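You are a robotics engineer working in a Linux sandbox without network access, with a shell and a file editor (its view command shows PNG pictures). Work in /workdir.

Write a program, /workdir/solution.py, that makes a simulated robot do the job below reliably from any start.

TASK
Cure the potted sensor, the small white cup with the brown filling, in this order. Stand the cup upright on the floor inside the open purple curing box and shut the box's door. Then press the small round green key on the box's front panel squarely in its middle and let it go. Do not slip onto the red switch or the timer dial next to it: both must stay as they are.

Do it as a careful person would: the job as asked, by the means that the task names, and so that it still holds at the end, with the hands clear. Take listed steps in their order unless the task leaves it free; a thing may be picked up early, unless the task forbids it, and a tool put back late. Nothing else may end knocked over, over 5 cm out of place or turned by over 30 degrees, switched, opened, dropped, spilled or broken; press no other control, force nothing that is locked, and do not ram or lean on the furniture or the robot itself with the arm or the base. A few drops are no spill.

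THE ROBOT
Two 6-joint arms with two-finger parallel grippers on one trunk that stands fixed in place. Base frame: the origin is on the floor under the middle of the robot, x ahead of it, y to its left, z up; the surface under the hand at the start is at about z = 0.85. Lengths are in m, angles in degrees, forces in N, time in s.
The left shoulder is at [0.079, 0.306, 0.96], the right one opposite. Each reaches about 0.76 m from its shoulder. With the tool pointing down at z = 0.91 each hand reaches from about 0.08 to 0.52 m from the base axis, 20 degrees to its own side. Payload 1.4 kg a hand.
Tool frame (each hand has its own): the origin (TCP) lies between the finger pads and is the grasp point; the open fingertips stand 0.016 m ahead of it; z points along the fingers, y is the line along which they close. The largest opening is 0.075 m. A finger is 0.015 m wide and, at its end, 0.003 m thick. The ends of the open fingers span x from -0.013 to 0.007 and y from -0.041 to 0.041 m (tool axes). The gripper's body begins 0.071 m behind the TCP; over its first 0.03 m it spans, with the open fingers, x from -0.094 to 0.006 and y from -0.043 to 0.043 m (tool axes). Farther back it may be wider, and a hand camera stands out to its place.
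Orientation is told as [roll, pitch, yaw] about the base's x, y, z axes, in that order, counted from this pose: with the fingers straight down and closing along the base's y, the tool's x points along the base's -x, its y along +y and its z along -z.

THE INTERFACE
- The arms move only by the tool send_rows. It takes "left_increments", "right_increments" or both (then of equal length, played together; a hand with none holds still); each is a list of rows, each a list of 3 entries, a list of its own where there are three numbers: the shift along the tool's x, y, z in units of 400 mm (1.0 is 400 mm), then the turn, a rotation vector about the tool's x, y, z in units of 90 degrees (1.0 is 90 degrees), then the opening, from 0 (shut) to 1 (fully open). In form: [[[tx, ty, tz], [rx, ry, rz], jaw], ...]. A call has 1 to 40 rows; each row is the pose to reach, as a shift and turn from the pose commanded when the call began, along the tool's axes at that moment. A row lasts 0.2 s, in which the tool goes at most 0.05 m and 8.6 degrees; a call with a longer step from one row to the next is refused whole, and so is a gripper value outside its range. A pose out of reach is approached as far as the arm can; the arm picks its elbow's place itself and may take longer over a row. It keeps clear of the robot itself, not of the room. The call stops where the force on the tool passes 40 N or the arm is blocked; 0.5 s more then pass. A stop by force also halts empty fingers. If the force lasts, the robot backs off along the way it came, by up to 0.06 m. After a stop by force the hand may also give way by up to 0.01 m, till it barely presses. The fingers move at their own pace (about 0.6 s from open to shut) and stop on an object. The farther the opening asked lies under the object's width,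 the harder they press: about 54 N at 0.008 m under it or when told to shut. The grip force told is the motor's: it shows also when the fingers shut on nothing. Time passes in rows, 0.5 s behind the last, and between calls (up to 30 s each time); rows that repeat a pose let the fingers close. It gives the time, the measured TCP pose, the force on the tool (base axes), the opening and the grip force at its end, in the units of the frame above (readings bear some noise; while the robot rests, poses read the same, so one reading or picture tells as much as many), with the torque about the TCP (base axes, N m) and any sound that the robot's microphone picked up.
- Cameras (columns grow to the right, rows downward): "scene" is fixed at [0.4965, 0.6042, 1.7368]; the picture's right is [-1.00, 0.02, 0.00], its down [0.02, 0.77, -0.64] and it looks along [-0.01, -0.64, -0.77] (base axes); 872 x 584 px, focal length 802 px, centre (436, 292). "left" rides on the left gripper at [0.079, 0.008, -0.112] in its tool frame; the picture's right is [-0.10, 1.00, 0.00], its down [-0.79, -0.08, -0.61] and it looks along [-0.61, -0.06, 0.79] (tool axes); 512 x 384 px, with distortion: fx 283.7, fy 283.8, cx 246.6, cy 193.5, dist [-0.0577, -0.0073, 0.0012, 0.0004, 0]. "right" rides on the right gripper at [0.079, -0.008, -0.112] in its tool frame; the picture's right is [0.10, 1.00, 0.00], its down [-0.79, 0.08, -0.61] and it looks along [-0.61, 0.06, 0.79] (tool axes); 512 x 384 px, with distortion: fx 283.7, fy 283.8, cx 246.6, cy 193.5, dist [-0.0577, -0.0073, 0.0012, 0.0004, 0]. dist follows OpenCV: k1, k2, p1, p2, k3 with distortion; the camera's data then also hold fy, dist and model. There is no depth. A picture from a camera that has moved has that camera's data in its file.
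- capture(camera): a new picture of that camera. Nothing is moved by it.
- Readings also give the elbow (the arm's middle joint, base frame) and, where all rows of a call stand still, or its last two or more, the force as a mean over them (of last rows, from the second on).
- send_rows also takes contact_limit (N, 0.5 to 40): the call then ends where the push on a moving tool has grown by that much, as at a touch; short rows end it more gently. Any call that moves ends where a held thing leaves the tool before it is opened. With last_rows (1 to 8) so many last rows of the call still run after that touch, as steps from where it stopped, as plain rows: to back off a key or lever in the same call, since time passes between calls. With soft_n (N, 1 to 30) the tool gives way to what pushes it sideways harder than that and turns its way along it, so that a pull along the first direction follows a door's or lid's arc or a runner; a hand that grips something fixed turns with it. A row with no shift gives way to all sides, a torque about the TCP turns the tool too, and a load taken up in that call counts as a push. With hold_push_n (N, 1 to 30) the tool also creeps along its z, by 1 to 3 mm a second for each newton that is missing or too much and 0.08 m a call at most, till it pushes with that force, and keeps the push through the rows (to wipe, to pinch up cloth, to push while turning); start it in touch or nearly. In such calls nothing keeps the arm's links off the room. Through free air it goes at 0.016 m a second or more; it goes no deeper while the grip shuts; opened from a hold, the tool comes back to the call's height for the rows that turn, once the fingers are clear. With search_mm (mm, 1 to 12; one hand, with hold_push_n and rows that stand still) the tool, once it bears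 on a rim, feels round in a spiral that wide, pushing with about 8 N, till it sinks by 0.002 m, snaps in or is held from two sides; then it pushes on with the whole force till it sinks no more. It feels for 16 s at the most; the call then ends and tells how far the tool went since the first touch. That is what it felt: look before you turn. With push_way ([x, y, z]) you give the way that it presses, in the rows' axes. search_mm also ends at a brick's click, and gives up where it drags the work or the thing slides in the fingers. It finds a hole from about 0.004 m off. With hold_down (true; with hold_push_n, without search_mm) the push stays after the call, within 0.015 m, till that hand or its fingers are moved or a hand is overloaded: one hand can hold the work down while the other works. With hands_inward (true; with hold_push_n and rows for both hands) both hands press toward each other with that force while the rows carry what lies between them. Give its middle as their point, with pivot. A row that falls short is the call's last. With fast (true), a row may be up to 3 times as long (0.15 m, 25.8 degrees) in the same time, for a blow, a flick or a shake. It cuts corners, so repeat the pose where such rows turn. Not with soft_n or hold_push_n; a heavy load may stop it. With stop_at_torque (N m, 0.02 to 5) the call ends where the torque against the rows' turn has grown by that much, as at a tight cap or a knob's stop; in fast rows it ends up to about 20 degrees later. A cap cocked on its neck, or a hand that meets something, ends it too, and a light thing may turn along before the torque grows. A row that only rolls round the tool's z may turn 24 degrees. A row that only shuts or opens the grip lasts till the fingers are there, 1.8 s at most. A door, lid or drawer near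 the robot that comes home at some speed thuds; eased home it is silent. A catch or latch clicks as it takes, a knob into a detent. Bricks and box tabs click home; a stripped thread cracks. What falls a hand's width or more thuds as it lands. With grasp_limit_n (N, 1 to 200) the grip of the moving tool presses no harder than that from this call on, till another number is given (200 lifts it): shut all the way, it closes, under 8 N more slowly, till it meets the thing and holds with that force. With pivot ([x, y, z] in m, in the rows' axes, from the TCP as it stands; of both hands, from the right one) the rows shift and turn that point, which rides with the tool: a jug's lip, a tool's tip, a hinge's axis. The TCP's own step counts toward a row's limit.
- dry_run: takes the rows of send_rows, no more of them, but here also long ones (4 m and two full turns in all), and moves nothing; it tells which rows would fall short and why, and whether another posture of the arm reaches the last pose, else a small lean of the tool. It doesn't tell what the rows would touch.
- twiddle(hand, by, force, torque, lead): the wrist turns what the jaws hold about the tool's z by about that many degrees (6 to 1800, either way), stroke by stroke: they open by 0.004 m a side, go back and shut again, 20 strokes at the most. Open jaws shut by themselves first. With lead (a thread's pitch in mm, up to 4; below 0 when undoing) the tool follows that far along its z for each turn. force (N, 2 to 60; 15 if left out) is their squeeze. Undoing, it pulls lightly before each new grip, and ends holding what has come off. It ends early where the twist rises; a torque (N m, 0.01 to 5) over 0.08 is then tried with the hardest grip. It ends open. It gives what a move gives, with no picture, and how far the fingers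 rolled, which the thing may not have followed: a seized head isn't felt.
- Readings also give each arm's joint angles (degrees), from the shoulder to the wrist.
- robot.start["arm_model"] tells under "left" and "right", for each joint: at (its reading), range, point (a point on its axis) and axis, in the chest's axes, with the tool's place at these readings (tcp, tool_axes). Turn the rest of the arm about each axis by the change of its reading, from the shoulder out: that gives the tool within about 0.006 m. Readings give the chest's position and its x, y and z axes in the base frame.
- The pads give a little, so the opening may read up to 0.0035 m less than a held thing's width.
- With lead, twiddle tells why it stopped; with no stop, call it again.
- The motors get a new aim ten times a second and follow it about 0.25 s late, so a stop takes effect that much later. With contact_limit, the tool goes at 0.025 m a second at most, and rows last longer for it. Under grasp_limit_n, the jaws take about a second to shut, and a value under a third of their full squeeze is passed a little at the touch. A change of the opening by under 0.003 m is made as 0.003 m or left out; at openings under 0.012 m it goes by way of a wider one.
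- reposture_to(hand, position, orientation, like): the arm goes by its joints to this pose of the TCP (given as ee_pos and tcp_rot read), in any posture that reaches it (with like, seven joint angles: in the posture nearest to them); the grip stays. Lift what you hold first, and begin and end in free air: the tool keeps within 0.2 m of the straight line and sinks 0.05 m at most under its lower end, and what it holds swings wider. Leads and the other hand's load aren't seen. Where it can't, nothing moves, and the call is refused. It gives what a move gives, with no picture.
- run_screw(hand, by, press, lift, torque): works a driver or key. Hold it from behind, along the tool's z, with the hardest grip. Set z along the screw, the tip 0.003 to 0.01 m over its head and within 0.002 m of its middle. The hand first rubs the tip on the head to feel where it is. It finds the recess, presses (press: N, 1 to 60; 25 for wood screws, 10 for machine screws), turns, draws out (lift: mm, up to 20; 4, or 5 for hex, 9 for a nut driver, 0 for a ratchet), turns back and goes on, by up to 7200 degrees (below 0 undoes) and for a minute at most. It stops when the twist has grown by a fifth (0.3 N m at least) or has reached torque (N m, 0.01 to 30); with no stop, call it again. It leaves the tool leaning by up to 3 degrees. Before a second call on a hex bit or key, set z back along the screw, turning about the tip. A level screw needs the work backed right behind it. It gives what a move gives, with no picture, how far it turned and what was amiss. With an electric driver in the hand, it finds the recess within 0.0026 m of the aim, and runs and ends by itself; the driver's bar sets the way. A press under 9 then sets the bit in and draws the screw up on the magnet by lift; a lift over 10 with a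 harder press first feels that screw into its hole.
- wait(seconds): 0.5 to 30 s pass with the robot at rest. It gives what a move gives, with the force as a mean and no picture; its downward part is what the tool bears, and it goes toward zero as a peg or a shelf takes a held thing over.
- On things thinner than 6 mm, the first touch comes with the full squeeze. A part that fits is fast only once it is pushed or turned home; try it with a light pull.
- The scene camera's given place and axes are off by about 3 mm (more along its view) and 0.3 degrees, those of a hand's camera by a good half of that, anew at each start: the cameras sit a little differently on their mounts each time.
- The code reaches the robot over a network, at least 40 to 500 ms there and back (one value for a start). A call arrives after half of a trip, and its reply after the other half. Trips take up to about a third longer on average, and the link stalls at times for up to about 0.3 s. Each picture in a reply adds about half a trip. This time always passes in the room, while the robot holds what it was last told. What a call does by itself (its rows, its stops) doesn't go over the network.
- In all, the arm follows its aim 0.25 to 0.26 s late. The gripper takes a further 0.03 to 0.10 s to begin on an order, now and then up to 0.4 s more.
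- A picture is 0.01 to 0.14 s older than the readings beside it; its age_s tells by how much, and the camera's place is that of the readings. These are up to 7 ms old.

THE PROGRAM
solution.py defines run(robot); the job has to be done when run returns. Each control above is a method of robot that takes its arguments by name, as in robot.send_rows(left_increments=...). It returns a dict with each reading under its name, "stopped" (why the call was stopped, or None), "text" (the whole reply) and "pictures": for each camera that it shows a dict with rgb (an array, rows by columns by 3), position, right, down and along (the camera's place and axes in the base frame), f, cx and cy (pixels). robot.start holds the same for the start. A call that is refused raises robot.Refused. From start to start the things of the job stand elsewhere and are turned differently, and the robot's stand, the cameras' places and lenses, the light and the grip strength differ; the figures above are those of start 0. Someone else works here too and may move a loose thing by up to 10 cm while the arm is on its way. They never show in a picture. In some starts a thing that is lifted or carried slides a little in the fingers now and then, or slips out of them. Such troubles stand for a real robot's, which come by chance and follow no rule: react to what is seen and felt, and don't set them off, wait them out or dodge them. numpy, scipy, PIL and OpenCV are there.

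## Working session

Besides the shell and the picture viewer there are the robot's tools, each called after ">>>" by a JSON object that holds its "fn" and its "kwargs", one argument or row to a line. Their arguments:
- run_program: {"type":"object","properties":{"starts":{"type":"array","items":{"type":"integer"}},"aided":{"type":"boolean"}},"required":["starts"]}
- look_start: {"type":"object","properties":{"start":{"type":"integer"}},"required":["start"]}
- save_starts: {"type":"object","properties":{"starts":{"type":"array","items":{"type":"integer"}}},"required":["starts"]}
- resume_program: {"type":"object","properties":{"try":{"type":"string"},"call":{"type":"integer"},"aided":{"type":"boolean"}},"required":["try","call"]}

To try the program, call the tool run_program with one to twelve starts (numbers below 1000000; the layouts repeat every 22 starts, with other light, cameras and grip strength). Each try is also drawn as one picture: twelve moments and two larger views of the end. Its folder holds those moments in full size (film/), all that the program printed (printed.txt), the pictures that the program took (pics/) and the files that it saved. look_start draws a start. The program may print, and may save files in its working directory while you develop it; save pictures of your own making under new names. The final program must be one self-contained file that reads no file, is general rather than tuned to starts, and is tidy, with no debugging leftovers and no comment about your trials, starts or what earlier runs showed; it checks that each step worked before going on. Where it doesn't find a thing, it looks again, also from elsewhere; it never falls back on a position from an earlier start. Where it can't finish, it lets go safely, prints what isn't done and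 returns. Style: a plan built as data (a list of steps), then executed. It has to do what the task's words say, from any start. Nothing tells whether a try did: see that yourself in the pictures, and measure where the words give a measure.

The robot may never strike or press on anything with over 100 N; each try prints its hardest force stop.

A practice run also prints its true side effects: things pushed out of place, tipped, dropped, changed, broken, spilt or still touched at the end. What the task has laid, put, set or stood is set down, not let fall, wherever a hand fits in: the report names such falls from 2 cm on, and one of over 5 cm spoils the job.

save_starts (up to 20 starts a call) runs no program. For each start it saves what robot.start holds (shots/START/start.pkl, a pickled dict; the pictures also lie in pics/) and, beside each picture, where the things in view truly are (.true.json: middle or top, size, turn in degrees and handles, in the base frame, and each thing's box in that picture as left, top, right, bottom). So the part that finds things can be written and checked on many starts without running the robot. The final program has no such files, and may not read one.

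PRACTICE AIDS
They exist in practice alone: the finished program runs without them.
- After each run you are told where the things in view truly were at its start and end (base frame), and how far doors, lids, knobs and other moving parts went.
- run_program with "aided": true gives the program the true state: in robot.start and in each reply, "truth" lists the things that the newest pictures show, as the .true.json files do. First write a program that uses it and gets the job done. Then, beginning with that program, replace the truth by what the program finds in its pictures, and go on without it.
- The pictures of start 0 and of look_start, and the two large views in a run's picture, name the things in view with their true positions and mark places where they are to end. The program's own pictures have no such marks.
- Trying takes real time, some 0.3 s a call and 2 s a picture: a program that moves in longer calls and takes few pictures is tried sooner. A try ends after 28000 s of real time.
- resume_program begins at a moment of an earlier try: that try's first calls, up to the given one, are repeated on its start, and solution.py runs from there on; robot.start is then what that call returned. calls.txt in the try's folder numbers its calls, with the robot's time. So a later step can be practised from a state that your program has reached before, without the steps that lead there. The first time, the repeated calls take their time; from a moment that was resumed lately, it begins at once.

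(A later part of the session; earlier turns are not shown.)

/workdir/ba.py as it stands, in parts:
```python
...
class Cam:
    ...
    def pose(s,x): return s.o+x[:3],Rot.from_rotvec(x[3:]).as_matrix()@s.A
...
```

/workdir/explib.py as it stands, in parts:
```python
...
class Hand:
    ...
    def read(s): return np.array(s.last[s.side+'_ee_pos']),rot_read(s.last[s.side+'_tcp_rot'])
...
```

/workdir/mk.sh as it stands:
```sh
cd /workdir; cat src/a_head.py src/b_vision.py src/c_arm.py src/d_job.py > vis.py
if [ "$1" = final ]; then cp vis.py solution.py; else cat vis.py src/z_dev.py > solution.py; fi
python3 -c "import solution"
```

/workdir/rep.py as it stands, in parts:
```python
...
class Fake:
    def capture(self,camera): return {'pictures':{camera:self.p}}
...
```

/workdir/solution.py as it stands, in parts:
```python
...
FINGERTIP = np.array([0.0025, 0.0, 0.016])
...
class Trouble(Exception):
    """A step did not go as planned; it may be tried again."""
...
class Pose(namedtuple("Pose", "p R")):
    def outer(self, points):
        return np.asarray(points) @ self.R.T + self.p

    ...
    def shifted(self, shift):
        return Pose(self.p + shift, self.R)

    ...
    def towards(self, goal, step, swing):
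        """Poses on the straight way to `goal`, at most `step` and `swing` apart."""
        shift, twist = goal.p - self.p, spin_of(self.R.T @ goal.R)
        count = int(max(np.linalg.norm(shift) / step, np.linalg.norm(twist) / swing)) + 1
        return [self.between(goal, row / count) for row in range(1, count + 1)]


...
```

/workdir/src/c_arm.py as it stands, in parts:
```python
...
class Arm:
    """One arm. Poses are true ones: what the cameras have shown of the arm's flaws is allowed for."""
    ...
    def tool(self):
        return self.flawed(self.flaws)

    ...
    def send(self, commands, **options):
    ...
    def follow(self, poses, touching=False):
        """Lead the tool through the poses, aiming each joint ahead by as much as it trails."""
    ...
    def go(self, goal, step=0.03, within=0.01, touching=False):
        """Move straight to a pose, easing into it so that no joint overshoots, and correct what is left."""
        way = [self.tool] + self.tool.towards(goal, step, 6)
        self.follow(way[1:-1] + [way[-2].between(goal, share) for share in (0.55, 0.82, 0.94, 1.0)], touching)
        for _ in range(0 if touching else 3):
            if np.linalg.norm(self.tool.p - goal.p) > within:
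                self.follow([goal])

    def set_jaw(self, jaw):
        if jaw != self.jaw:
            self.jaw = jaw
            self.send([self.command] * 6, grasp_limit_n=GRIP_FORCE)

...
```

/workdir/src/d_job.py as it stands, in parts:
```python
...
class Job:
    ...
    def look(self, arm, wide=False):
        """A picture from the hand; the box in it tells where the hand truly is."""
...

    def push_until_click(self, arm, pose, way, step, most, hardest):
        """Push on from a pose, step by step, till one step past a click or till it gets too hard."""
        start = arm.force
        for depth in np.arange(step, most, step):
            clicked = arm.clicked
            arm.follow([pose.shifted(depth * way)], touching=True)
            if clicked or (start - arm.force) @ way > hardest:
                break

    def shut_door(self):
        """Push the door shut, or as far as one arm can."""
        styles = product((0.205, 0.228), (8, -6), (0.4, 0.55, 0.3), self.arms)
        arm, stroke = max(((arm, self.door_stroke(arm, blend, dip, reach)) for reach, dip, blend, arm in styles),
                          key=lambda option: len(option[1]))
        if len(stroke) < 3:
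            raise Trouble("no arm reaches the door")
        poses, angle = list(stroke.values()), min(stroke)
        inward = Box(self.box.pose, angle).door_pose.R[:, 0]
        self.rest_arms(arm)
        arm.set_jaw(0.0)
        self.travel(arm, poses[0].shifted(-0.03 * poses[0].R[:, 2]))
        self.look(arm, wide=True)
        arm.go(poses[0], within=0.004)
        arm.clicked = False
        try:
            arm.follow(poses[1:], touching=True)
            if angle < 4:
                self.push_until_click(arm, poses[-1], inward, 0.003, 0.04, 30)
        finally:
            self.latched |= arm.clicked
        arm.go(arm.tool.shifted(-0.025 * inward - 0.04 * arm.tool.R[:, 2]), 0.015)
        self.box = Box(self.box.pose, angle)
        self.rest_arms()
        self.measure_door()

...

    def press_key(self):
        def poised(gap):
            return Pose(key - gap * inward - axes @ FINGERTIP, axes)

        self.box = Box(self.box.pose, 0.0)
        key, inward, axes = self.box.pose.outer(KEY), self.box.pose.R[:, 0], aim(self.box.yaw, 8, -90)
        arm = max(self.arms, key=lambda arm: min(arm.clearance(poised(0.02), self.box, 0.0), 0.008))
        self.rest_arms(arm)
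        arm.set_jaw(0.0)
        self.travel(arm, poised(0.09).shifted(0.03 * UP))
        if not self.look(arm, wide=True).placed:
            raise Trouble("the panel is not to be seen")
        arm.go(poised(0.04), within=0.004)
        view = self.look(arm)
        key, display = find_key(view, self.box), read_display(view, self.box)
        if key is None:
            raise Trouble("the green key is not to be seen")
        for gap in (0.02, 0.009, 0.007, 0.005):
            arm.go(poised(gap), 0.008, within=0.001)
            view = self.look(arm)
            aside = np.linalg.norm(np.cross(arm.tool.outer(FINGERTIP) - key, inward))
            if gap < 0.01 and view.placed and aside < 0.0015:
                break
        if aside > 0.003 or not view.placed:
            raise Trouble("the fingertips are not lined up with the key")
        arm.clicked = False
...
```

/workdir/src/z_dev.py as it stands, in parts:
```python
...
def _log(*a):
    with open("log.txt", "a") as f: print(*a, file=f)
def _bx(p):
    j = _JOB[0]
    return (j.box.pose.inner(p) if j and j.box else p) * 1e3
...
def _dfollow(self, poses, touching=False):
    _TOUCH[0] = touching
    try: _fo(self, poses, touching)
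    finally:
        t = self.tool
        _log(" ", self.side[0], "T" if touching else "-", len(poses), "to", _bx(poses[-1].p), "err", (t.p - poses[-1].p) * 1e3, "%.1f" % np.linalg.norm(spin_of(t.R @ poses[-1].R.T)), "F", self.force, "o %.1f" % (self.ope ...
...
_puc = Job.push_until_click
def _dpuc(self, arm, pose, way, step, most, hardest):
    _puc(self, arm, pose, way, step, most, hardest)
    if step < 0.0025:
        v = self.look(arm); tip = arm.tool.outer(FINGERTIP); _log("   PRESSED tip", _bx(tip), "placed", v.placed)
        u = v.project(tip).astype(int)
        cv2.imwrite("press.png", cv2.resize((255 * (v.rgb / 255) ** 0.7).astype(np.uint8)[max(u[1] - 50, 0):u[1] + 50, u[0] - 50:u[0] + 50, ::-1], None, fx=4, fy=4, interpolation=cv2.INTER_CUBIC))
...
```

```bash
cd /workdir; sed -n '/^press_key/,$p' runs/014_start55/log.txt | cut -c1-170 | grep -v flaws
```

```text
press_key t=167
  r - 25 to [-111.8 -324.5   94.2] err [ 2.1 -1.   1.6] 0.8 F [-3.6 -0.7  1.9] o 0.0 bend 120 
  fit 26  Box 448 0.99 shift [ 0.6 -2.1  0.2] rot [-0.2  0.1  0.6] door 0.4 doubt [0.3 0.2 0.5 0.1 0.2 0.1 0.1]
  r - 5 to [ -61.8 -324.5   64.2] err [ 1.3 -0.2  2.9] 0.5 F [-4.2 -0.8  2.8] o 0.0 bend 108 
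  fit 27  Box 323 0.98 shift [ 0.7  0.2 -0.6] rot [-0.1  0.1 -0. ] door 0.2 doubt [0.4 0.2 0.4 0.1 0.2 0.1 0.2]
   key [  -6.  -326.9   61.8]
   display 0.04 0.387 
  r - 6 to [ -41.8 -324.4   64. ] err [-1.   0.6  1.2] 0.2 F [-3.8 -0.1  2.3] o 0.0 bend 103 
  r - 1 to [ -41.8 -324.4   64. ] err [ 0.5 -0.2  0.1] 0.2 F [-3.7 -0.3  1.4] o 0.0 bend 103 
  fit 28  Box 283 0.98 shift [ 0.  -0.3  0.2] rot [-0.   0.1  0. ] door 0.1 doubt [0.4 0.2 0.4 0.1 0.2 0.1 0.2]
  r - 5 to [ -30.8 -324.4   64. ] err [-0.2 -0.4  0.4] 0.3 F [-3.7 -1.3  1.7] o 0.0 bend 100 
  fit 29  Box 265 0.97 shift [-0.1 -0.1 -0.3] rot [ 0.  0. -0.] door -0.0 doubt [0.4 0.2 0.4 0.1 0.2 0.1 0.2]
push_until_click t=190
  r T 1 to [ -22.8 -324.4   64. ] err [ 0.2 -0.1 -0.1] 0.3 F [-3.7 -1.8  2.5] o 0.0 bend 98 
  r T 1 to [ -20.8 -324.4   64. ] err [-0.6 -0.5 -2.7] 0.2 F [-8.1 -3.1  3.5] o 0.0 bend 98 
  r T 1 to [ -18.8 -324.4   64. ] err [-1.8 -0.6 -2.5] 0.1 F [-5.1 -1.7  2.1] o 0.0 bend 98 
     heard click call 100
  r T 1 to [ -16.8 -324.4   64. ] err [-1.9 -0.4 -2.6] 0.2 F [-6.2 -1.2  2. ] o 0.0 bend 97 CLICK
  r T 1 to [ -14.8 -324.4   64. ] err [-3.2 -0.2 -2.8] 0.4 F [-10.5  -0.9   2.5] o 0.0 bend 97 CLICK
  fit 30  Box 233 0.97 shift [-0.3 -0.4 -0. ] rot [-0.  -0.  -0.1] door -0.1 doubt [0.5 0.2 0.4 0.1 0.2 0.1 0.3]
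   PRESSED tip [  -2.5 -327.6   58.9] placed True
  r - 6 to [ -61.8 -324.4   64. ] err [-0.9 -1.  -2. ] 0.9 F [ 5.1  0.4 -4.1] o 0.0 bend 108 CLICK
  fit 31  Box 309 0.97 shift [ 0.8 -1.9 -0.2] rot [-0.1  0.1 -0.1] door 0.3 doubt [0.4 0.2 0.4 0.1 0.2 0.1 0.2]
   display 0.11 0.267 change 0.134
  r - 25 to [-423.5 -607.4  200. ] err [ 2.  -0.6 -2.7] 0.5 F [-0.1  3.  -3.8] o 0.0 bend 95 CLICK
END clock 204 real 448 calls 105
```

```bash
cd /workdir; cp -r src src_v2; python3 - <<'EOF'
import re
p='src/c_arm.py'; s=open(p).read()
s=s.replace('''    def set_jaw(self, jaw):''','''    def creep(self, *shifts):
        """Shift the arm's aim itself, slowly, so that the joints keep trailing it as they did."""
        commands = [self.command]
        for shift in shifts:
            commands += commands[-1].towards(commands[-1].shifted(shift), 0.005, 6)
        self.send(commands[1:])

    def set_jaw(self, jaw):''')
open(p,'w').write(s)
p='src/d_job.py'; s=open(p).read()
s=s.replace('''    def push_until_click(self, arm, pose, way, step, most, hardest):
        """Push on from a pose, step by step, till one step past a click or till it gets too hard."""
        start = arm.force
        for depth in np.arange(step, most, step):
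            clicked = arm.clicked
            arm.follow([pose.shifted(depth * way)], touching=True)
''','''    def push_until_click(self, arm, way, step, most, hardest):
        """Push on, step by step, till one step past a click or till it gets too hard."""
        start = arm.force
        for _ in range(round(most / step)):
            clicked = arm.clicked
            arm.creep(step * way)
''')
s=s.replace("self.push_until_click(arm, poses[-1], inward, 0.003, 0.04, 30)","self.push_until_click(arm, inward, 0.003, 0.04, 30)")
old=s[s.index("        for gap in (0.02, 0.009, 0.007, 0.005):"):s.index("        finally:\n            self.started = arm.clicked")]
new='''        arm.go(poised(0.011), 0.006)
        self.line_up(arm, key - 0.004 * inward, inward)
        arm.clicked = False
        try:
            self.push_until_click(arm, inward, 0.002, 0.03, 25)
'''
s=s.replace(old,new)
s=s.replace('''    def press_key(self):''','''    def line_up(self, arm, spot, way):
        """Bring the fingertips to a spot, each time with the same run-up, so that friction acts alike."""
        for allowed in (0.0008, 0.0008, 0.0008, 0.0012, 0.0012, 0.002, 0.003):
            placed = self.look(arm).placed
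            miss = spot - arm.tool.outer(FINGERTIP)
            if placed and np.linalg.norm(np.cross(miss, way)) < allowed and abs(miss @ way) < 0.003:
                return
            arm.creep(miss - 0.03 * way, 0.03 * way)
        raise Trouble("the fingertips are not lined up with the key")

    def press_key(self):''')
open(p,'w').write(s)
p='src/z_dev.py'; s=open(p).read()
s=s.replace("def _dpuc(self, arm, pose, way, step, most, hardest):\n    _puc(self, arm, pose, way, step, most, hardest)","def _dpuc(self, arm, way, step, most, hardest):\n    _puc(self, arm, way, step, most, hardest)")
s+='''
_cr = Arm.creep
def _dcreep(self, *shifts):
    try: _cr(self, *shifts)
    finally: _log("   creep", sum(shifts) * 1e3, "tip", _bx(self.tool.outer(FINGERTIP)), "F", self.force, "CLICK" if self.clicked else "")
Arm.creep = _dcreep
'''
open(p,'w').write(s)
EOF
sh mk.sh; sed -n '/def line_up/,/def cure_started/p' solution.py
```

```text
    def line_up(self, arm, spot, way):
        """Bring the fingertips to a spot, each time with the same run-up, so that friction acts alike."""
        for allowed in (0.0008, 0.0008, 0.0008, 0.0012, 0.0012, 0.002, 0.003):
            placed = self.look(arm).placed
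            miss = spot - arm.tool.outer(FINGERTIP)
            if placed and np.linalg.norm(np.cross(miss, way)) < allowed and abs(miss @ way) < 0.003:
                return
            arm.creep(miss - 0.03 * way, 0.03 * way)
        raise Trouble("the fingertips are not lined up with the key")

    def press_key(self):
        def poised(gap):
            return Pose(key - gap * inward - axes @ FINGERTIP, axes)

        self.box = Box(self.box.pose, 0.0)
        key, inward, axes = self.box.pose.outer(KEY), self.box.pose.R[:, 0], aim(self.box.yaw, 8, -90)
        arm = max(self.arms, key=lambda arm: min(arm.clearance(poised(0.02), self.box, 0.0), 0.008))
        self.rest_arms(arm)
        arm.set_jaw(0.0)
        self.travel(arm, poised(0.09).shifted(0.03 * UP))
        if not self.look(arm, wide=True).placed:
            raise Trouble("the panel is not to be seen")
        arm.go(poised(0.04), within=0.004)
        view = self.look(arm)
        key, display = find_key(view, self.box), read_display(view, self.box)
        if key is None:
            raise Trouble("the green key is not to be seen")
        arm.go(poised(0.011), 0.006)
        self.line_up(arm, key - 0.004 * inward, inward)
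        arm.clicked = False
        try:
            self.push_until_click(arm, inward, 0.002, 0.03, 25)
        finally:
            self.started = arm.clicked
        arm.go(poised(0.04), 0.015)
        self.started |= np.nanmean(np.abs(read_display(self.look(arm), self.box) - display)) > 0.12

    def cure_started(self):
```

>>> {"fn": "run_program", "kwargs": {
  "starts": [60,61,62,63,64,65]
}}

```text
start 60: the program ran to its end; ended at 196 s after 101 calls; force stops 0; side effects: none; picture: runs/016_start60/film.png
truly, at the start (base frame, m): potted sensor cup middle [0.58, -0.243, 0.873], turned 70.0 degrees; curing box door middle [0.504, 0.143, 0.976], turned to 90.0 degrees (shut 0.0, open 110.0); curing box start key middle [0.63, -0.177, 0.912], slid to -0.0 (shut 0.0, open 0.003); curing box power switch middle [0.628, -0.13, 0.912], turned to 7.0 degrees (shut -7.0, open 7.0); curing box timer dial middle [0.619, -0.155, 0.978], turned to 20.0 degrees (shut -70.0, open 70.0); loaded board middle [0.48, 0.27, 0.851], turned -90.0 degrees; lacquered board middle [0.47, -0.2, 0.856], turned -90.0 degrees; reflow oven start key middle [0.568, 0.43, 1.03], slid to -0.0 (shut 0.0, open 0.003); reflow oven profile dial middle [0.557, 0.51, 1.015], turned to -70.0 degrees (shut -70.0, open 70.0); reflow oven drawer middle [0.621, 0.56, 0.909], slid to 0.0 (shut 0.0, open 0.23); vacuum chamber lid middle [0.718, -0.57, 0.97], turned to -0.0 degrees (shut 0.0, open 100.0)
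truly, at the end (base frame, m): curing box door middle [0.639, 0.022, 0.976], turned to 0.0 degrees (shut 0.0, open 110.0); curing box start key middle [0.63, -0.177, 0.912], slid to -0.0 (shut 0.0, open 0.003); curing box power switch middle [0.628, -0.13, 0.912], turned to 7.0 degrees (shut -7.0, open 7.0); curing box timer dial middle [0.619, -0.155, 0.978], turned to 20.0 degrees (shut -70.0, open 70.0); reflow oven profile dial middle [0.557, 0.51, 1.015], turned to -70.0 degrees (shut -70.0, open 70.0); reflow oven start key middle [0.568, 0.43, 1.03], slid to -0.0 (shut 0.0, open 0.003); loaded board middle [0.48, 0.27, 0.851], turned -90.0 degrees; lacquered board middle [0.47, -0.2, 0.856], turned -90.0 degrees; reflow oven drawer middle [0.621, 0.56, 0.909], slid to 0.0 (shut 0.0, open 0.23)
truly, parts that move: curing box door turns from 0 (shut) to 110 (open) degrees: 90 at the start, -0 to 90 on the way, 0 at the end; curing box start key slides from 0 (shut) to 3 (open) mm: -0 at the start, -0 to 2.8 on the way, -0 at the end; curing box power switch turns from -7 (shut) to 7 (open) degrees: 7 at the start, 7 to 7 on the way, 7 at the end; curing box timer dial turns from -70 (shut) to 70 (open) degrees: 20 at the start, 20 to 20 on the way, 20 at the end; reflow oven start key slides from 0 (shut) to 3 (open) mm: -0 at the start, -0 to -0 on the way, -0 at the end; reflow oven profile dial turns from -70 (shut) to 70 (open) degrees: -70 at the start, -70 to -70 on the way, -70 at the end; reflow oven drawer slides from 0 (shut) to 230 (open) mm: 0 at the start, 0 to 0 on the way, 0 at the end; vacuum chamber lid turns from 0 (shut) to 100 (open) degrees: -0 at the start, -0 to -0 on the way, -0 at the end
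The cup is in the shut box, and the start key was pressed.

start 61: the program ran to its end; ended at 207 s after 96 calls; force stops 0; side effects: none; picture: runs/016_start61/film.png
truly, at the start (base frame, m): potted sensor cup middle [0.44, -0.453, 0.873], turned 118.0 degrees; curing box door middle [0.504, 0.143, 0.976], turned to 90.0 degrees (shut 0.0, open 110.0); curing box start key middle [0.63, -0.177, 0.912], slid to -0.0 (shut 0.0, open 0.003); curing box power switch middle [0.628, -0.13, 0.912], turned to 7.0 degrees (shut -7.0, open 7.0); curing box timer dial middle [0.619, -0.155, 0.978], turned to 20.0 degrees (shut -70.0, open 70.0); loaded board middle [0.48, 0.27, 0.851], turned -90.0 degrees; reflow oven start key middle [0.568, 0.43, 1.03], slid to -0.0 (shut 0.0, open 0.003); vacuum chamber pump switch middle [0.586, -0.725, 0.91], turned to -7.0 degrees (shut -7.0, open 7.0); reflow oven drawer middle [0.621, 0.56, 0.909], slid to 0.0 (shut 0.0, open 0.23); lacquered board middle [0.47, -0.2, 0.856], turned -90.0 degrees; power boards drawer middle [0.638, -0.68, 0.665], slid to 0.0 (shut 0.0, open 0.425); vacuum chamber lid middle [0.718, -0.57, 0.97], turned to -0.0 degrees (shut 0.0, open 100.0)
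truly, at the end (base frame, m): curing box door middle [0.639, 0.022, 0.976], turned to 0.0 degrees (shut 0.0, open 110.0); curing box start key middle [0.63, -0.177, 0.912], slid to -0.0 (shut 0.0, open 0.003); curing box timer dial middle [0.619, -0.155, 0.978], turned to 20.0 degrees (shut -70.0, open 70.0); reflow oven start key middle [0.568, 0.43, 1.03], slid to -0.0 (shut 0.0, open 0.003); loaded board middle [0.48, 0.27, 0.851], turned -90.0 degrees; lacquered board middle [0.47, -0.2, 0.856], turned -90.0 degrees
truly, parts that move: curing box door turns from 0 (shut) to 110 (open) degrees: 90 at the start, 0 to 90 on the way, 0 at the end; curing box start key slides from 0 (shut) to 3 (open) mm: -0 at the start, -0 to 2.8 on the way, -0 at the end; curing box power switch turns from -7 (shut) to 7 (open) degrees: 7 at the start, 7 to 7 on the way, 7 at the end; curing box timer dial turns from -70 (shut) to 70 (open) degrees: 20 at the start, 20 to 20 on the way, 20 at the end; reflow oven start key slides from 0 (shut) to 3 (open) mm: -0 at the start, -0 to -0 on the way, -0 at the end; vacuum chamber pump switch turns from -7 (shut) to 7 (open) degrees: -7 at the start, -7 to -7 on the way, -7 at the end; reflow oven drawer slides from 0 (shut) to 230 (open) mm: 0 at the start, 0 to 0 on the way, 0 at the end; power boards drawer slides from 0 (shut) to 425 (open) mm: 0 at the start, 0 to 0 on the way, 0 at the end
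The cup is in the shut box, and the start key was pressed.

start 62: the program ran to its end; ended at 181 s after 91 calls; force stops 0; side effects: none; picture: runs/016_start62/film.png
truly, at the start (base frame, m): potted sensor cup middle [0.587, -0.26, 0.873], turned 103.0 degrees; curing box floor top [0.76, 0.018, 0.885], turned -90.0 degrees; curing box door middle [0.504, 0.143, 0.976], turned to 90.0 degrees (shut 0.0, open 110.0); curing box start key middle [0.63, -0.177, 0.912], slid to -0.0 (shut 0.0, open 0.003); curing box power switch middle [0.628, -0.13, 0.912], turned to 7.0 degrees (shut -7.0, open 7.0); curing box timer dial middle [0.619, -0.155, 0.978], turned to 20.0 degrees (shut -70.0, open 70.0); loaded board middle [0.48, 0.27, 0.851], turned -90.0 degrees; lacquered board middle [0.47, -0.2, 0.856], turned -90.0 degrees; reflow oven start key middle [0.568, 0.43, 1.03], slid to -0.0 (shut 0.0, open 0.003); reflow oven profile dial middle [0.557, 0.51, 1.015], turned to -70.0 degrees (shut -70.0, open 70.0); reflow oven drawer middle [0.621, 0.56, 0.909], slid to 0.0 (shut 0.0, open 0.23); vacuum chamber lid middle [0.718, -0.57, 0.97], turned to -0.0 degrees (shut 0.0, open 100.0)
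truly, at the end (base frame, m): curing box door middle [0.639, 0.022, 0.976], turned to 0.0 degrees (shut 0.0, open 110.0); curing box start key middle [0.63, -0.177, 0.912], slid to -0.0 (shut 0.0, open 0.003); curing box power switch middle [0.628, -0.13, 0.912], turned to 7.0 degrees (shut -7.0, open 7.0); curing box timer dial middle [0.619, -0.155, 0.978], turned to 20.0 degrees (shut -70.0, open 70.0); reflow oven profile dial middle [0.557, 0.51, 1.015], turned to -70.0 degrees (shut -70.0, open 70.0); reflow oven start key middle [0.568, 0.43, 1.03], slid to -0.0 (shut 0.0, open 0.003); loaded board middle [0.48, 0.27, 0.851], turned -90.0 degrees; lacquered board middle [0.47, -0.2, 0.856], turned -90.0 degrees
truly, parts that move: curing box door turns from 0 (shut) to 110 (open) degrees: 90 at the start, -0 to 90 on the way, 0 at the end; curing box start key slides from 0 (shut) to 3 (open) mm: -0 at the start, -0 to 3 on the way, -0 at the end; curing box power switch turns from -7 (shut) to 7 (open) degrees: 7 at the start, 7 to 7 on the way, 7 at the end; curing box timer dial turns from -70 (shut) to 70 (open) degrees: 20 at the start, 20 to 20 on the way, 20 at the end; reflow oven start key slides from 0 (shut) to 3 (open) mm: -0 at the start, -0 to -0 on the way, -0 at the end; reflow oven profile dial turns from -70 (shut) to 70 (open) degrees: -70 at the start, -70 to -70 on the way, -70 at the end; reflow oven drawer slides from 0 (shut) to 230 (open) mm: 0 at the start, 0 to 0 on the way, 0 at the end; vacuum chamber lid turns from 0 (shut) to 100 (open) degrees: -0 at the start, -0 to -0 on the way, -0 at the end
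The cup is in the shut box, and the start key was pressed.

start 63: the program ran to its end; ended at 217 s after 112 calls; force stops 0; side effects: none; picture: runs/016_start63/film.png
truly, at the start (base frame, m): potted sensor cup middle [0.597, -0.263, 0.873], turned 174.0 degrees; curing box floor top [0.76, 0.018, 0.885], turned -90.0 degrees; curing box door middle [0.504, 0.143, 0.976], turned to 90.0 degrees (shut 0.0, open 110.0); curing box start key middle [0.63, -0.177, 0.912], slid to -0.0 (shut 0.0, open 0.003); curing box power switch middle [0.628, -0.13, 0.912], turned to 7.0 degrees (shut -7.0, open 7.0); curing box timer dial middle [0.619, -0.155, 0.978], turned to 20.0 degrees (shut -70.0, open 70.0); loaded board middle [0.48, 0.27, 0.851], turned -90.0 degrees; lacquered board middle [0.47, -0.2, 0.856], turned -90.0 degrees; reflow oven start key middle [0.568, 0.43, 1.03], slid to -0.0 (shut 0.0, open 0.003); reflow oven profile dial middle [0.557, 0.51, 1.015], turned to -70.0 degrees (shut -70.0, open 70.0); reflow oven drawer middle [0.621, 0.56, 0.909], slid to 0.0 (shut 0.0, open 0.23); vacuum chamber lid middle [0.718, -0.57, 0.97], turned to -0.0 degrees (shut 0.0, open 100.0)
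truly, at the end (base frame, m): curing box door middle [0.639, 0.022, 0.976], turned to 0.0 degrees (shut 0.0, open 110.0); curing box start key middle [0.63, -0.177, 0.912], slid to -0.0 (shut 0.0, open 0.003); curing box power switch middle [0.628, -0.13, 0.912], turned to 7.0 degrees (shut -7.0, open 7.0); curing box timer dial middle [0.619, -0.155, 0.978], turned to 20.0 degrees (shut -70.0, open 70.0); reflow oven profile dial middle [0.557, 0.51, 1.015], turned to -70.0 degrees (shut -70.0, open 70.0); reflow oven start key middle [0.568, 0.43, 1.03], slid to -0.0 (shut 0.0, open 0.003); loaded board middle [0.48, 0.27, 0.851], turned -90.0 degrees; lacquered board middle [0.47, -0.2, 0.856], turned -90.0 degrees; reflow oven drawer middle [0.621, 0.56, 0.909], slid to 0.0 (shut 0.0, open 0.23)
truly, parts that move: curing box door turns from 0 (shut) to 110 (open) degrees: 90 at the start, 0 to 90 on the way, 0 at the end; curing box start key slides from 0 (shut) to 3 (open) mm: -0 at the start, -0 to 3 on the way, -0 at the end; curing box power switch turns from -7 (shut) to 7 (open) degrees: 7 at the start, 7 to 7 on the way, 7 at the end; curing box timer dial turns from -70 (shut) to 70 (open) degrees: 20 at the start, 20 to 20 on the way, 20 at the end; reflow oven start key slides from 0 (shut) to 3 (open) mm: -0 at the start, -0 to -0 on the way, -0 at the end; reflow oven profile dial turns from -70 (shut) to 70 (open) degrees: -70 at the start, -70 to -70 on the way, -70 at the end; reflow oven drawer slides from 0 (shut) to 230 (open) mm: 0 at the start, 0 to 0 on the way, 0 at the end; vacuum chamber lid turns from 0 (shut) to 100 (open) degrees: -0 at the start, -0 to -0 on the way, -0 at the end
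Trouble: the cup is not in front of the hand
The cup is in the shut box, and the start key was pressed.

start 64: the program ran to its end; ended at 225 s after 105 calls; force stops 0; side effects: none; picture: runs/016_start64/film.png
truly, at the start (base frame, m): potted sensor cup middle [0.528, -0.384, 0.873], turned -93.0 degrees; curing box floor top [0.76, 0.018, 0.885], turned -90.0 degrees; curing box door middle [0.504, 0.143, 0.976], turned to 90.0 degrees (shut 0.0, open 110.0); curing box start key middle [0.63, -0.177, 0.912], slid to -0.0 (shut 0.0, open 0.003); curing box power switch middle [0.628, -0.13, 0.912], turned to 7.0 degrees (shut -7.0, open 7.0); curing box timer dial middle [0.619, -0.155, 0.978], turned to 20.0 degrees (shut -70.0, open 70.0); loaded board middle [0.48, 0.27, 0.851], turned -90.0 degrees; reflow oven start key middle [0.568, 0.43, 1.03], slid to -0.0 (shut 0.0, open 0.003); reflow oven profile dial middle [0.557, 0.51, 1.015], turned to -70.0 degrees (shut -70.0, open 70.0); vacuum chamber pump switch middle [0.586, -0.725, 0.91], turned to -7.0 degrees (shut -7.0, open 7.0); reflow oven drawer middle [0.621, 0.56, 0.909], slid to 0.0 (shut 0.0, open 0.23); lacquered board middle [0.47, -0.2, 0.856], turned -90.0 degrees; power boards drawer middle [0.638, -0.68, 0.665], slid to 0.0 (shut 0.0, open 0.425); vacuum chamber lid middle [0.718, -0.57, 0.97], turned to -0.0 degrees (shut 0.0, open 100.0)
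truly, at the end (base frame, m): curing box door middle [0.639, 0.022, 0.976], turned to 0.0 degrees (shut 0.0, open 110.0); curing box start key middle [0.63, -0.177, 0.912], slid to -0.0 (shut 0.0, open 0.003); curing box power switch middle [0.628, -0.13, 0.912], turned to 7.0 degrees (shut -7.0, open 7.0); curing box timer dial middle [0.619, -0.155, 0.978], turned to 20.0 degrees (shut -70.0, open 70.0); reflow oven profile dial middle [0.557, 0.51, 1.015], turned to -70.0 degrees (shut -70.0, open 70.0); reflow oven start key middle [0.568, 0.43, 1.03], slid to -0.0 (shut 0.0, open 0.003); loaded board middle [0.48, 0.27, 0.851], turned -90.0 degrees; lacquered board middle [0.47, -0.2, 0.856], turned -90.0 degrees; reflow oven drawer middle [0.621, 0.56, 0.909], slid to 0.0 (shut 0.0, open 0.23)
truly, parts that move: curing box door turns from 0 (shut) to 110 (open) degrees: 90 at the start, -0 to 90 on the way, 0 at the end; curing box start key slides from 0 (shut) to 3 (open) mm: -0 at the start, -0 to 3 on the way, -0 at the end; curing box power switch turns from -7 (shut) to 7 (open) degrees: 7 at the start, 7 to 7 on the way, 7 at the end; curing box timer dial turns from -70 (shut) to 70 (open) degrees: 20 at the start, 20 to 20 on the way, 20 at the end; reflow oven start key slides from 0 (shut) to 3 (open) mm: -0 at the start, -0 to -0 on the way, -0 at the end; reflow oven profile dial turns from -70 (shut) to 70 (open) degrees: -70 at the start, -70 to -70 on the way, -70 at the end; vacuum chamber pump switch turns from -7 (shut) to 7 (open) degrees: -7 at the start, -7 to -7 on the way, -7 at the end; reflow oven drawer slides from 0 (shut) to 230 (open) mm: 0 at the start, 0 to 0 on the way, 0 at the end
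Trouble: the cup is not in the hand
The cup is in the shut box, and the start key was pressed.

start 65: the program ran to its end; ended at 163 s after 87 calls; force stops 0; side effects: none; picture: runs/016_start65/film.png
truly, at the start (base frame, m): potted sensor cup middle [0.381, -0.26, 0.873], turned -64.0 degrees; curing box door middle [0.454, 0.193, 0.976], turned to 90.0 degrees (shut 0.0, open 110.0); curing box start key middle [0.58, -0.127, 0.912], slid to -0.0 (shut 0.0, open 0.003); curing box power switch middle [0.578, -0.08, 0.912], turned to 7.0 degrees (shut -7.0, open 7.0); curing box timer dial middle [0.569, -0.105, 0.978], turned to 20.0 degrees (shut -70.0, open 70.0); loaded board middle [0.43, 0.32, 0.851], turned -90.0 degrees; lacquered board middle [0.42, -0.15, 0.856], turned -90.0 degrees; reflow oven profile dial middle [0.507, 0.56, 1.015], turned to -70.0 degrees (shut -70.0, open 70.0); reflow oven drawer middle [0.571, 0.61, 0.909], slid to 0.0 (shut 0.0, open 0.23); vacuum chamber lid middle [0.668, -0.52, 0.97], turned to -0.0 degrees (shut 0.0, open 100.0); reflow oven middle [0.7, 0.61, 0.99], turned -90.0 degrees
truly, at the end (base frame, m): curing box door middle [0.589, 0.072, 0.976], turned to 0.0 degrees (shut 0.0, open 110.0); curing box start key middle [0.58, -0.127, 0.912], slid to -0.0 (shut 0.0, open 0.003); curing box power switch middle [0.578, -0.08, 0.912], turned to 7.0 degrees (shut -7.0, open 7.0); curing box timer dial middle [0.569, -0.105, 0.978], turned to 20.0 degrees (shut -70.0, open 70.0); loaded board middle [0.43, 0.32, 0.851], turned -90.0 degrees; reflow oven profile dial middle [0.507, 0.56, 1.015], turned to -70.0 degrees (shut -70.0, open 70.0); vacuum chamber pump switch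 middle [0.536, -0.675, 0.91], turned to -7.0 degrees (shut -7.0, open 7.0); lacquered board middle [0.42, -0.15, 0.856], turned -90.0 degrees; reflow oven drawer middle [0.571, 0.61, 0.909], slid to 0.0 (shut 0.0, open 0.23)
truly, parts that move: curing box door turns from 0 (shut) to 110 (open) degrees: 90 at the start, 0 to 90 on the way, 0 at the end; curing box start key slides from 0 (shut) to 3 (open) mm: -0 at the start, -0 to 3 on the way, -0 at the end; curing box power switch turns from -7 (shut) to 7 (open) degrees: 7 at the start, 7 to 7 on the way, 7 at the end; curing box timer dial turns from -70 (shut) to 70 (open) degrees: 20 at the start, 20 to 20 on the way, 20 at the end; reflow oven profile dial turns from -70 (shut) to 70 (open) degrees: -70 at the start, -70 to -70 on the way, -70 at the end; reflow oven drawer slides from 0 (shut) to 230 (open) mm: 0 at the start, 0 to 0 on the way, 0 at the end; vacuum chamber lid turns from 0 (shut) to 100 (open) degrees: -0 at the start, -0 to -0 on the way, -0 at the end; reflow oven power switch turns from -7 (shut) to 7 (open) degrees: -7 at the start, -7 to -7 on the way, -7 at the end
The cup is in the shut box, and the start key was pressed.
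```

```bash
cd /workdir; for s in 60 61 62 63 64 65; do echo == $s; sed -n '/^press_key/,$p' runs/016_start$s/log.txt | grep -E "creep|PRESSED|key|display" | cut -c1-120; done
python3 - <<'EOF'
import cv2, numpy as np
ims=[cv2.resize(cv2.imread(f'/workdir/runs/016_start{s}/press.png'),(400,400)) for s in range(60,66)]
cv2.imwrite('/workdir/v/a.png', np.vstack([np.hstack(ims[:3]),np.hstack(ims[3:])]))
EOF
```

```text
== 60
press_key t=151
   key [  -6.  -326.9   61.8]
   display 0.02 0.384 
   creep [ 7.6 -1.7 -0.2] tip [  -9.1 -325.2   61.5] F [-6.8 -2.   3.5] 
   creep [-1.5 -1.6  0. ] tip [ -10.3 -328.4   61.8] F [-2.8 -1.4  2.1] 
   creep [0.5 1.8 0.2] tip [ -10.6 -327.3   61.8] F [-3.2 -0.3  1.8] 
   creep [2. 0. 0.] tip [  -8.5 -327.3   62.4] F [-2.9 -0.5  1.5] 
   creep [2. 0. 0.] tip [  -7.  -326.6   62.1] F [-3.9 -1.6  2.5] 
   creep [2. 0. 0.] tip [  -4.  -326.9   62.6] F [-2.7 -0.7  1.1] 
   creep [2. 0. 0.] tip [  -2.9 -326.8   62.3] F [-7.2 -2.2  1.8] 
   creep [2. 0. 0.] tip [  -1.5 -326.9   62.4] F [-8.3 -2.4  2.5] CLICK
   creep [2. 0. 0.] tip [  -0.8 -327.    62.6] F [-9.1 -2.3  2.4] CLICK
   PRESSED tip [  -1.2 -326.8   62.7] placed True
   display 0.08 0.288 change 0.158
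== 61
press_key t=154
   key [  -6.  -327.    61.9]
   display 0.07 0.359 
   creep [ 8.  -2.  -0.8] tip [  -9.3 -327.6   60.7] F [-5.4 -1.6  1.4] 
   creep [-0.8  0.4  1.4] tip [ -10.3 -326.4   64.6] F [-5.  -0.8  1.3] 
   creep [ 0.3 -0.3 -2.7] tip [  -9.2 -327.    59.8] F [-4.6 -1.4  2.2] 
   creep [-0.8 -0.   2.1] tip [  -9.9 -327.2   63.1] F [-3.9 -1.   2.3] 
   creep [-0.2  0.2 -1.2] tip [ -11.  -327.6   61.2] F [-5.8 -0.2  2.5] 
   creep [2. 0. 0.] tip [  -8.8 -327.4   61.4] F [-5.9 -1.1  2.5] 
   creep [2. 0. 0.] tip [  -7.5 -327.4   61.5] F [-6.8 -1.6  2.8] CLICK
   creep [2. 0. 0.] tip [  -6.7 -327.4   61.4] F [-6.9 -1.7  2.4] CLICK
   PRESSED tip [  -6.8 -327.6   61.7] placed True
   display 0.03 0.274 change 0.183
== 62
press_key t=147
   key [  -6.  -326.9   61.9]
   display 0.05 0.407 
   creep [ 7.2  0.8 -0.6] tip [ -10.9 -326.9   61.7] F [-4.4 -0.8  2.1] 
   creep [ 2. -0.  0.] tip [  -8.9 -326.8   61.4] F [-5.7 -2.   2.3] 
   creep [ 2. -0.  0.] tip [  -7.5 -326.5   61.4] F [-8.  -1.3  4.3] CLICK
   creep [ 2. -0.  0.] tip [  -6.8 -326.6   61.4] F [-10.3  -1.8   3.5] CLICK
   PRESSED tip [  -7.4 -326.6   61.4] placed True
   display 0.06 0.251 change 0.159
== 63
press_key t=175
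   key [  -6.  -326.9   62. ]
   display 0.12 0.396 
   creep [ 6.2  0.4 -1.9] tip [ -10.4 -325.6   61.4] F [-3.5 -1.2  1.5] 
   creep [ 0.4 -1.4  0.7] tip [ -12.3 -327.5   62.1] F [-4.4 -0.3  1.8] 
   creep [ 2.2  0.8 -0.4] tip [  -9.2 -326.2   62. ] F [-4.5 -1.6  1.9] 
   creep [2. 0. 0.] tip [  -7.6 -326.    60.7] F [-4.3 -0.9  2.6] 
   creep [2. 0. 0.] tip [  -6.4 -325.8   60.6] F [-6.2 -1.   1.8] 
   creep [2. 0. 0.] tip [  -5.2 -325.8   60.6] F [-7.9 -1.   2. ] CLICK
   creep [2. 0. 0.] tip [  -4.3 -325.8   60.6] F [-13.1  -2.1   3.8] CLICK
   PRESSED tip [  -5.1 -325.7   60.8] placed True
   display 0.07 0.250 change 0.136
== 64
press_key t=180
   key [  -6.  -327.    61.9]
   display 0.05 0.404 
   creep [ 6.  -0.2 -2.3] tip [  -9.6 -324.8   61.2] F [-1.1  0.   0.7] 
   creep [-0.6 -2.4  0.5] tip [ -10.2 -328.4   61.6] F [-4.9 -0.3  1.3] 
   creep [0.2 1.4 0.4] tip [ -10.6 -326.7   61.8] F [-2.3 -0.3  0.3] 
   creep [2. 0. 0.] tip [  -8.6 -326.1   62.7] F [-5.  -1.2  1.8] 
   creep [2. 0. 0.] tip [  -8.1 -326.2   62.5] F [-8.2 -2.2  3.5] 
   creep [2. 0. 0.] tip [  -6.7 -326.2   62.6] F [-8.1 -2.4  2.8] CLICK
   creep [2. 0. 0.] tip [  -5.4 -326.1   62.6] F [-9.1 -2.   3.5] CLICK
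   PRESSED tip [  -5.8 -326.1   62.7] placed True
   display 0.07 0.286 change 0.140
== 65
press_key t=130
   key [  -6.  -326.9   62. ]
   display 0.08 0.397 
   creep [ 7.4 -1.8 -3.5] tip [  -9.9 -327.4   62.2] F [-4.2 -1.2  1.7] 
   creep [ 2. -0.  0.] tip [  -8.4 -326.9   60.6] F [-3.9 -2.4  2. ] 
   creep [ 2. -0.  0.] tip [  -5.9 -327.5   61.1] F [-3.6 -2.3  2.1] 
   creep [ 2. -0.  0.] tip [  -4.2 -327.6   61.6] F [-4.9 -0.6  1.3] 
   creep [ 2. -0.  0.] tip [  -3.2 -327.6   61.6] F [-5.4 -1.6  2.6] 
   creep [ 2. -0.  0.] tip [  -1.7 -327.5   61.4] F [-7.  -2.5  3. ] CLICK
   creep [ 2. -0.  0.] tip [  -1.3 -327.5   61.6] F [-8.5 -2.   2.1] CLICK
   PRESSED tip [  -1.5 -327.4   61.7] placed True
   display 0.05 0.260 change 0.169
```

View /workdir/v/a.png

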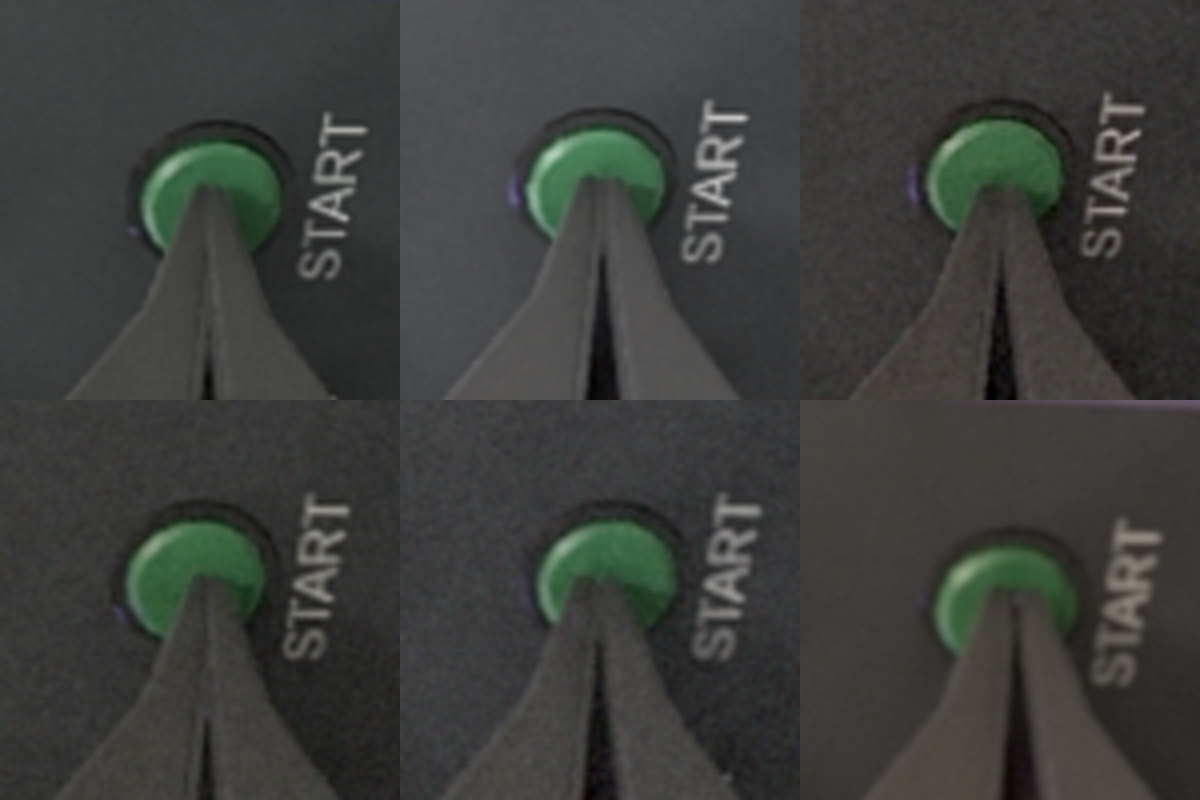

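```bash
cd /workdir; tail -14 runs/016_start62/calls.txt | cut -c1-150
cat > solution.py <<'EOF'
import numpy as np, cv2, pickle
from scipy.spatial.transform import Rotation
def run(robot):
    st = robot.start
    R = Rotation.from_euler("xyz", st["right_tcp_rot"], degrees=True).as_matrix() @ np.diag([-1., 1, -1])
    p0 = np.array(st["right_ee_pos"])
    way = R.T @ np.array([1.0, 0, 0]); side = np.array([1.0, 0, 0]); side = side - way * (side @ way)
    def move(*shifts):
        rows, at = [], np.zeros(3)
        for s in shifts:
            n = int(np.linalg.norm(s) / 0.005) + 1
            for k in range(n):
                at = at + s / n
                rows.append([list(at / 0.4), [0, 0, 0], 0.0])
        return robot.send_rows(right_increments=rows)
    cur, depth, out = 0.0, 0.0, []
    for off in [0, 4, 6, 8, 10, 12, 14, 16, 18, 20, -4, -8, -10, -12, -14, -16, -18]:
        r = move(-(depth + 0.03) * way, (off - cur) / 1e3 * side, 0.03 * way); cur, depth = off, 0.0
        f0 = np.array(r["right_ft_force"]); click = False
        while depth < 0.016 and not click and f0[0] - r["right_ft_force"][0] < 12:
            r = move(0.001 * way); depth += 0.001
            click = "click" in str(r.get("heard"))
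        d = np.array(r["right_ee_pos"]) - p0
        c = robot.capture(camera="right")
        key = [t for t in c.get("truth", []) if t["name"] == "curing box start key"]
        print(off, "side %.1f in %.1f z %.1f" % (d @ R @ side * 1e3, d[0] * 1e3, d[2] * 1e3), "cmd %.0f" % (depth * 1e3), click, "F %.0f" % (f0[0] - r["right_ft_force"][0]), key and key[0].get("now"))
        cv2.imwrite("k%d.png" % off, c["pictures"]["right"]["rgb"][:, :, ::-1])
    move(-(depth + 0.03) * way)
EOF
```

```text
78 160.1 s capture
79 162.3 s send_rows
80 162.5 s capture
81 165.1 s send_rows
82 165.3 s capture
83 168.6 s send_rows
84 168.8 s capture
85 170.0 s send_rows
86 170.9 s send_rows
87 171.9 s send_rows
88 172.1 s capture
89 174.3 s send_rows
90 174.6 s capture
91 180.6 s send_rows
```

>>> {"fn": "resume_program", "kwargs": {
  "try": "016_start62",
  "call": 84,
  "aided": true
}}

```text
start 62: the program ran to its end; ended at 336 s after 137 calls; force stops 0; side effects: none; picture: runs/017_start62/film.png
truly, at the start (base frame, m): potted sensor cup middle [0.587, -0.26, 0.873], turned 103.0 degrees; curing box floor top [0.76, 0.018, 0.885], turned -90.0 degrees; curing box door middle [0.504, 0.143, 0.976], turned to 90.0 degrees (shut 0.0, open 110.0); curing box start key middle [0.63, -0.177, 0.912], slid to -0.0 (shut 0.0, open 0.003); curing box power switch middle [0.628, -0.13, 0.912], turned to 7.0 degrees (shut -7.0, open 7.0); curing box timer dial middle [0.619, -0.155, 0.978], turned to 20.0 degrees (shut -70.0, open 70.0); loaded board middle [0.48, 0.27, 0.851], turned -90.0 degrees; lacquered board middle [0.47, -0.2, 0.856], turned -90.0 degrees; reflow oven start key middle [0.568, 0.43, 1.03], slid to -0.0 (shut 0.0, open 0.003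); reflow oven profile dial middle [0.557, 0.51, 1.015], turned to -70.0 degrees (shut -70.0, open 70.0); reflow oven drawer middle [0.621, 0.56, 0.909], slid to 0.0 (shut 0.0, open 0.23); vacuum chamber lid middle [0.718, -0.57, 0.97], turned to -0.0 degrees (shut 0.0, open 100.0)
truly, at the end (base frame, m): curing box door middle [0.639, 0.022, 0.976], turned to 0.0 degrees (shut 0.0, open 110.0); curing box start key middle [0.63, -0.177, 0.912], slid to -0.0 (shut 0.0, open 0.003); curing box power switch middle [0.628, -0.13, 0.912], turned to 7.0 degrees (shut -7.0, open 7.0); curing box timer dial middle [0.619, -0.155, 0.978], turned to 20.0 degrees (shut -70.0, open 70.0); lacquered board middle [0.47, -0.2, 0.856], turned -90.0 degrees; uv curing box middle [0.771, -0.03, 0.97], turned -90.0 degrees; reflow oven profile dial middle [0.557, 0.51, 1.015], turned to -70.0 degrees (shut -70.0, open 70.0); reflow oven start key middle [0.568, 0.43, 1.03], slid to -0.0 (shut 0.0, open 0.003); loaded board middle [0.48, 0.27, 0.851], turned -90.0 degrees; uv curing box cord middle [0.996, -0.203, 0.881]; vacuum chamber lid middle [0.718, -0.57, 0.97], turned to -0.0 degrees (shut 0.0, open 100.0)
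truly, parts that move: curing box door turns from 0 (shut) to 110 (open) degrees: 90 at the start, -0 to 90 on the way, 0 at the end; curing box start key slides from 0 (shut) to 3 (open) mm: -0 at the start, -0 to 3 on the way, -0 at the end; curing box power switch turns from -7 (shut) to 7 (open) degrees: 7 at the start, 7 to 7 on the way, 7 at the end; curing box timer dial turns from -70 (shut) to 70 (open) degrees: 20 at the start, 20 to 20 on the way, 20 at the end; reflow oven start key slides from 0 (shut) to 3 (open) mm: -0 at the start, -0 to -0 on the way, -0 at the end; reflow oven profile dial turns from -70 (shut) to 70 (open) degrees: -70 at the start, -70 to -70 on the way, -70 at the end; reflow oven drawer slides from 0 (shut) to 230 (open) mm: 0 at the start, 0 to 0 on the way, 0 at the end; vacuum chamber lid turns from 0 (shut) to 100 (open) degrees: -0 at the start, -0 to -0 on the way, -0 at the end
0 side 0.3 in 2.4 z -0.2 cmd 3 True F -1 0.0021
4 side 3.7 in 2.5 z -0.9 cmd 2 True F 1 0.0023
6 side 5.6 in 2.7 z -0.2 cmd 3 True F 2 0.0025
8 side 7.9 in 2.0 z -1.1 cmd 2 True F 2 0.0018
10 side 10.0 in 2.5 z -1.1 cmd 3 True F 1 0.0023
12 side 12.3 in 1.9 z -0.5 cmd 2 True F 0 0.002
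14 side 13.8 in 2.2 z -0.6 cmd 2 True F 0 0.0021
16 side 16.1 in 2.7 z -0.8 cmd 2 True F -3 0.0025
18 side 18.1 in 1.8 z -1.1 cmd 2 True F 4 0.0018
20 side 19.4 in 2.5 z -1.0 cmd 2 True F 1 0.0022
-4 side -4.2 in 3.2 z -0.8 cmd 4 True F 1 0.003
-8 side -7.5 in 2.5 z -1.2 cmd 2 True F 3 0.0022
-10 side -10.3 in 6.6 z -1.5 cmd 14 False F 14 -0.0
-12 side -12.2 in 6.7 z -2.8 cmd 16 False F 12 -0.0
-14 side -14.7 in 6.6 z -3.1 cmd 16 False F 11 -0.0
-16 side -15.8 in 6.6 z -2.7 cmd 14 False F 12 -0.0
-18 side -17.9 in 6.5 z -3.8 cmd 13 False F 12 -0.0
```

```bash
cd /workdir; sed -i 's/for off in \[.*\]:/for off in [-8, -9, -10, 18, 20, 21, 22, 23, 24, 25, 26, 28, 30]:/' solution.py; grep -n "for off" solution.py
```

```text
17:    for off in [-8, -9, -10, 18, 20, 21, 22, 23, 24, 25, 26, 28, 30]:
```

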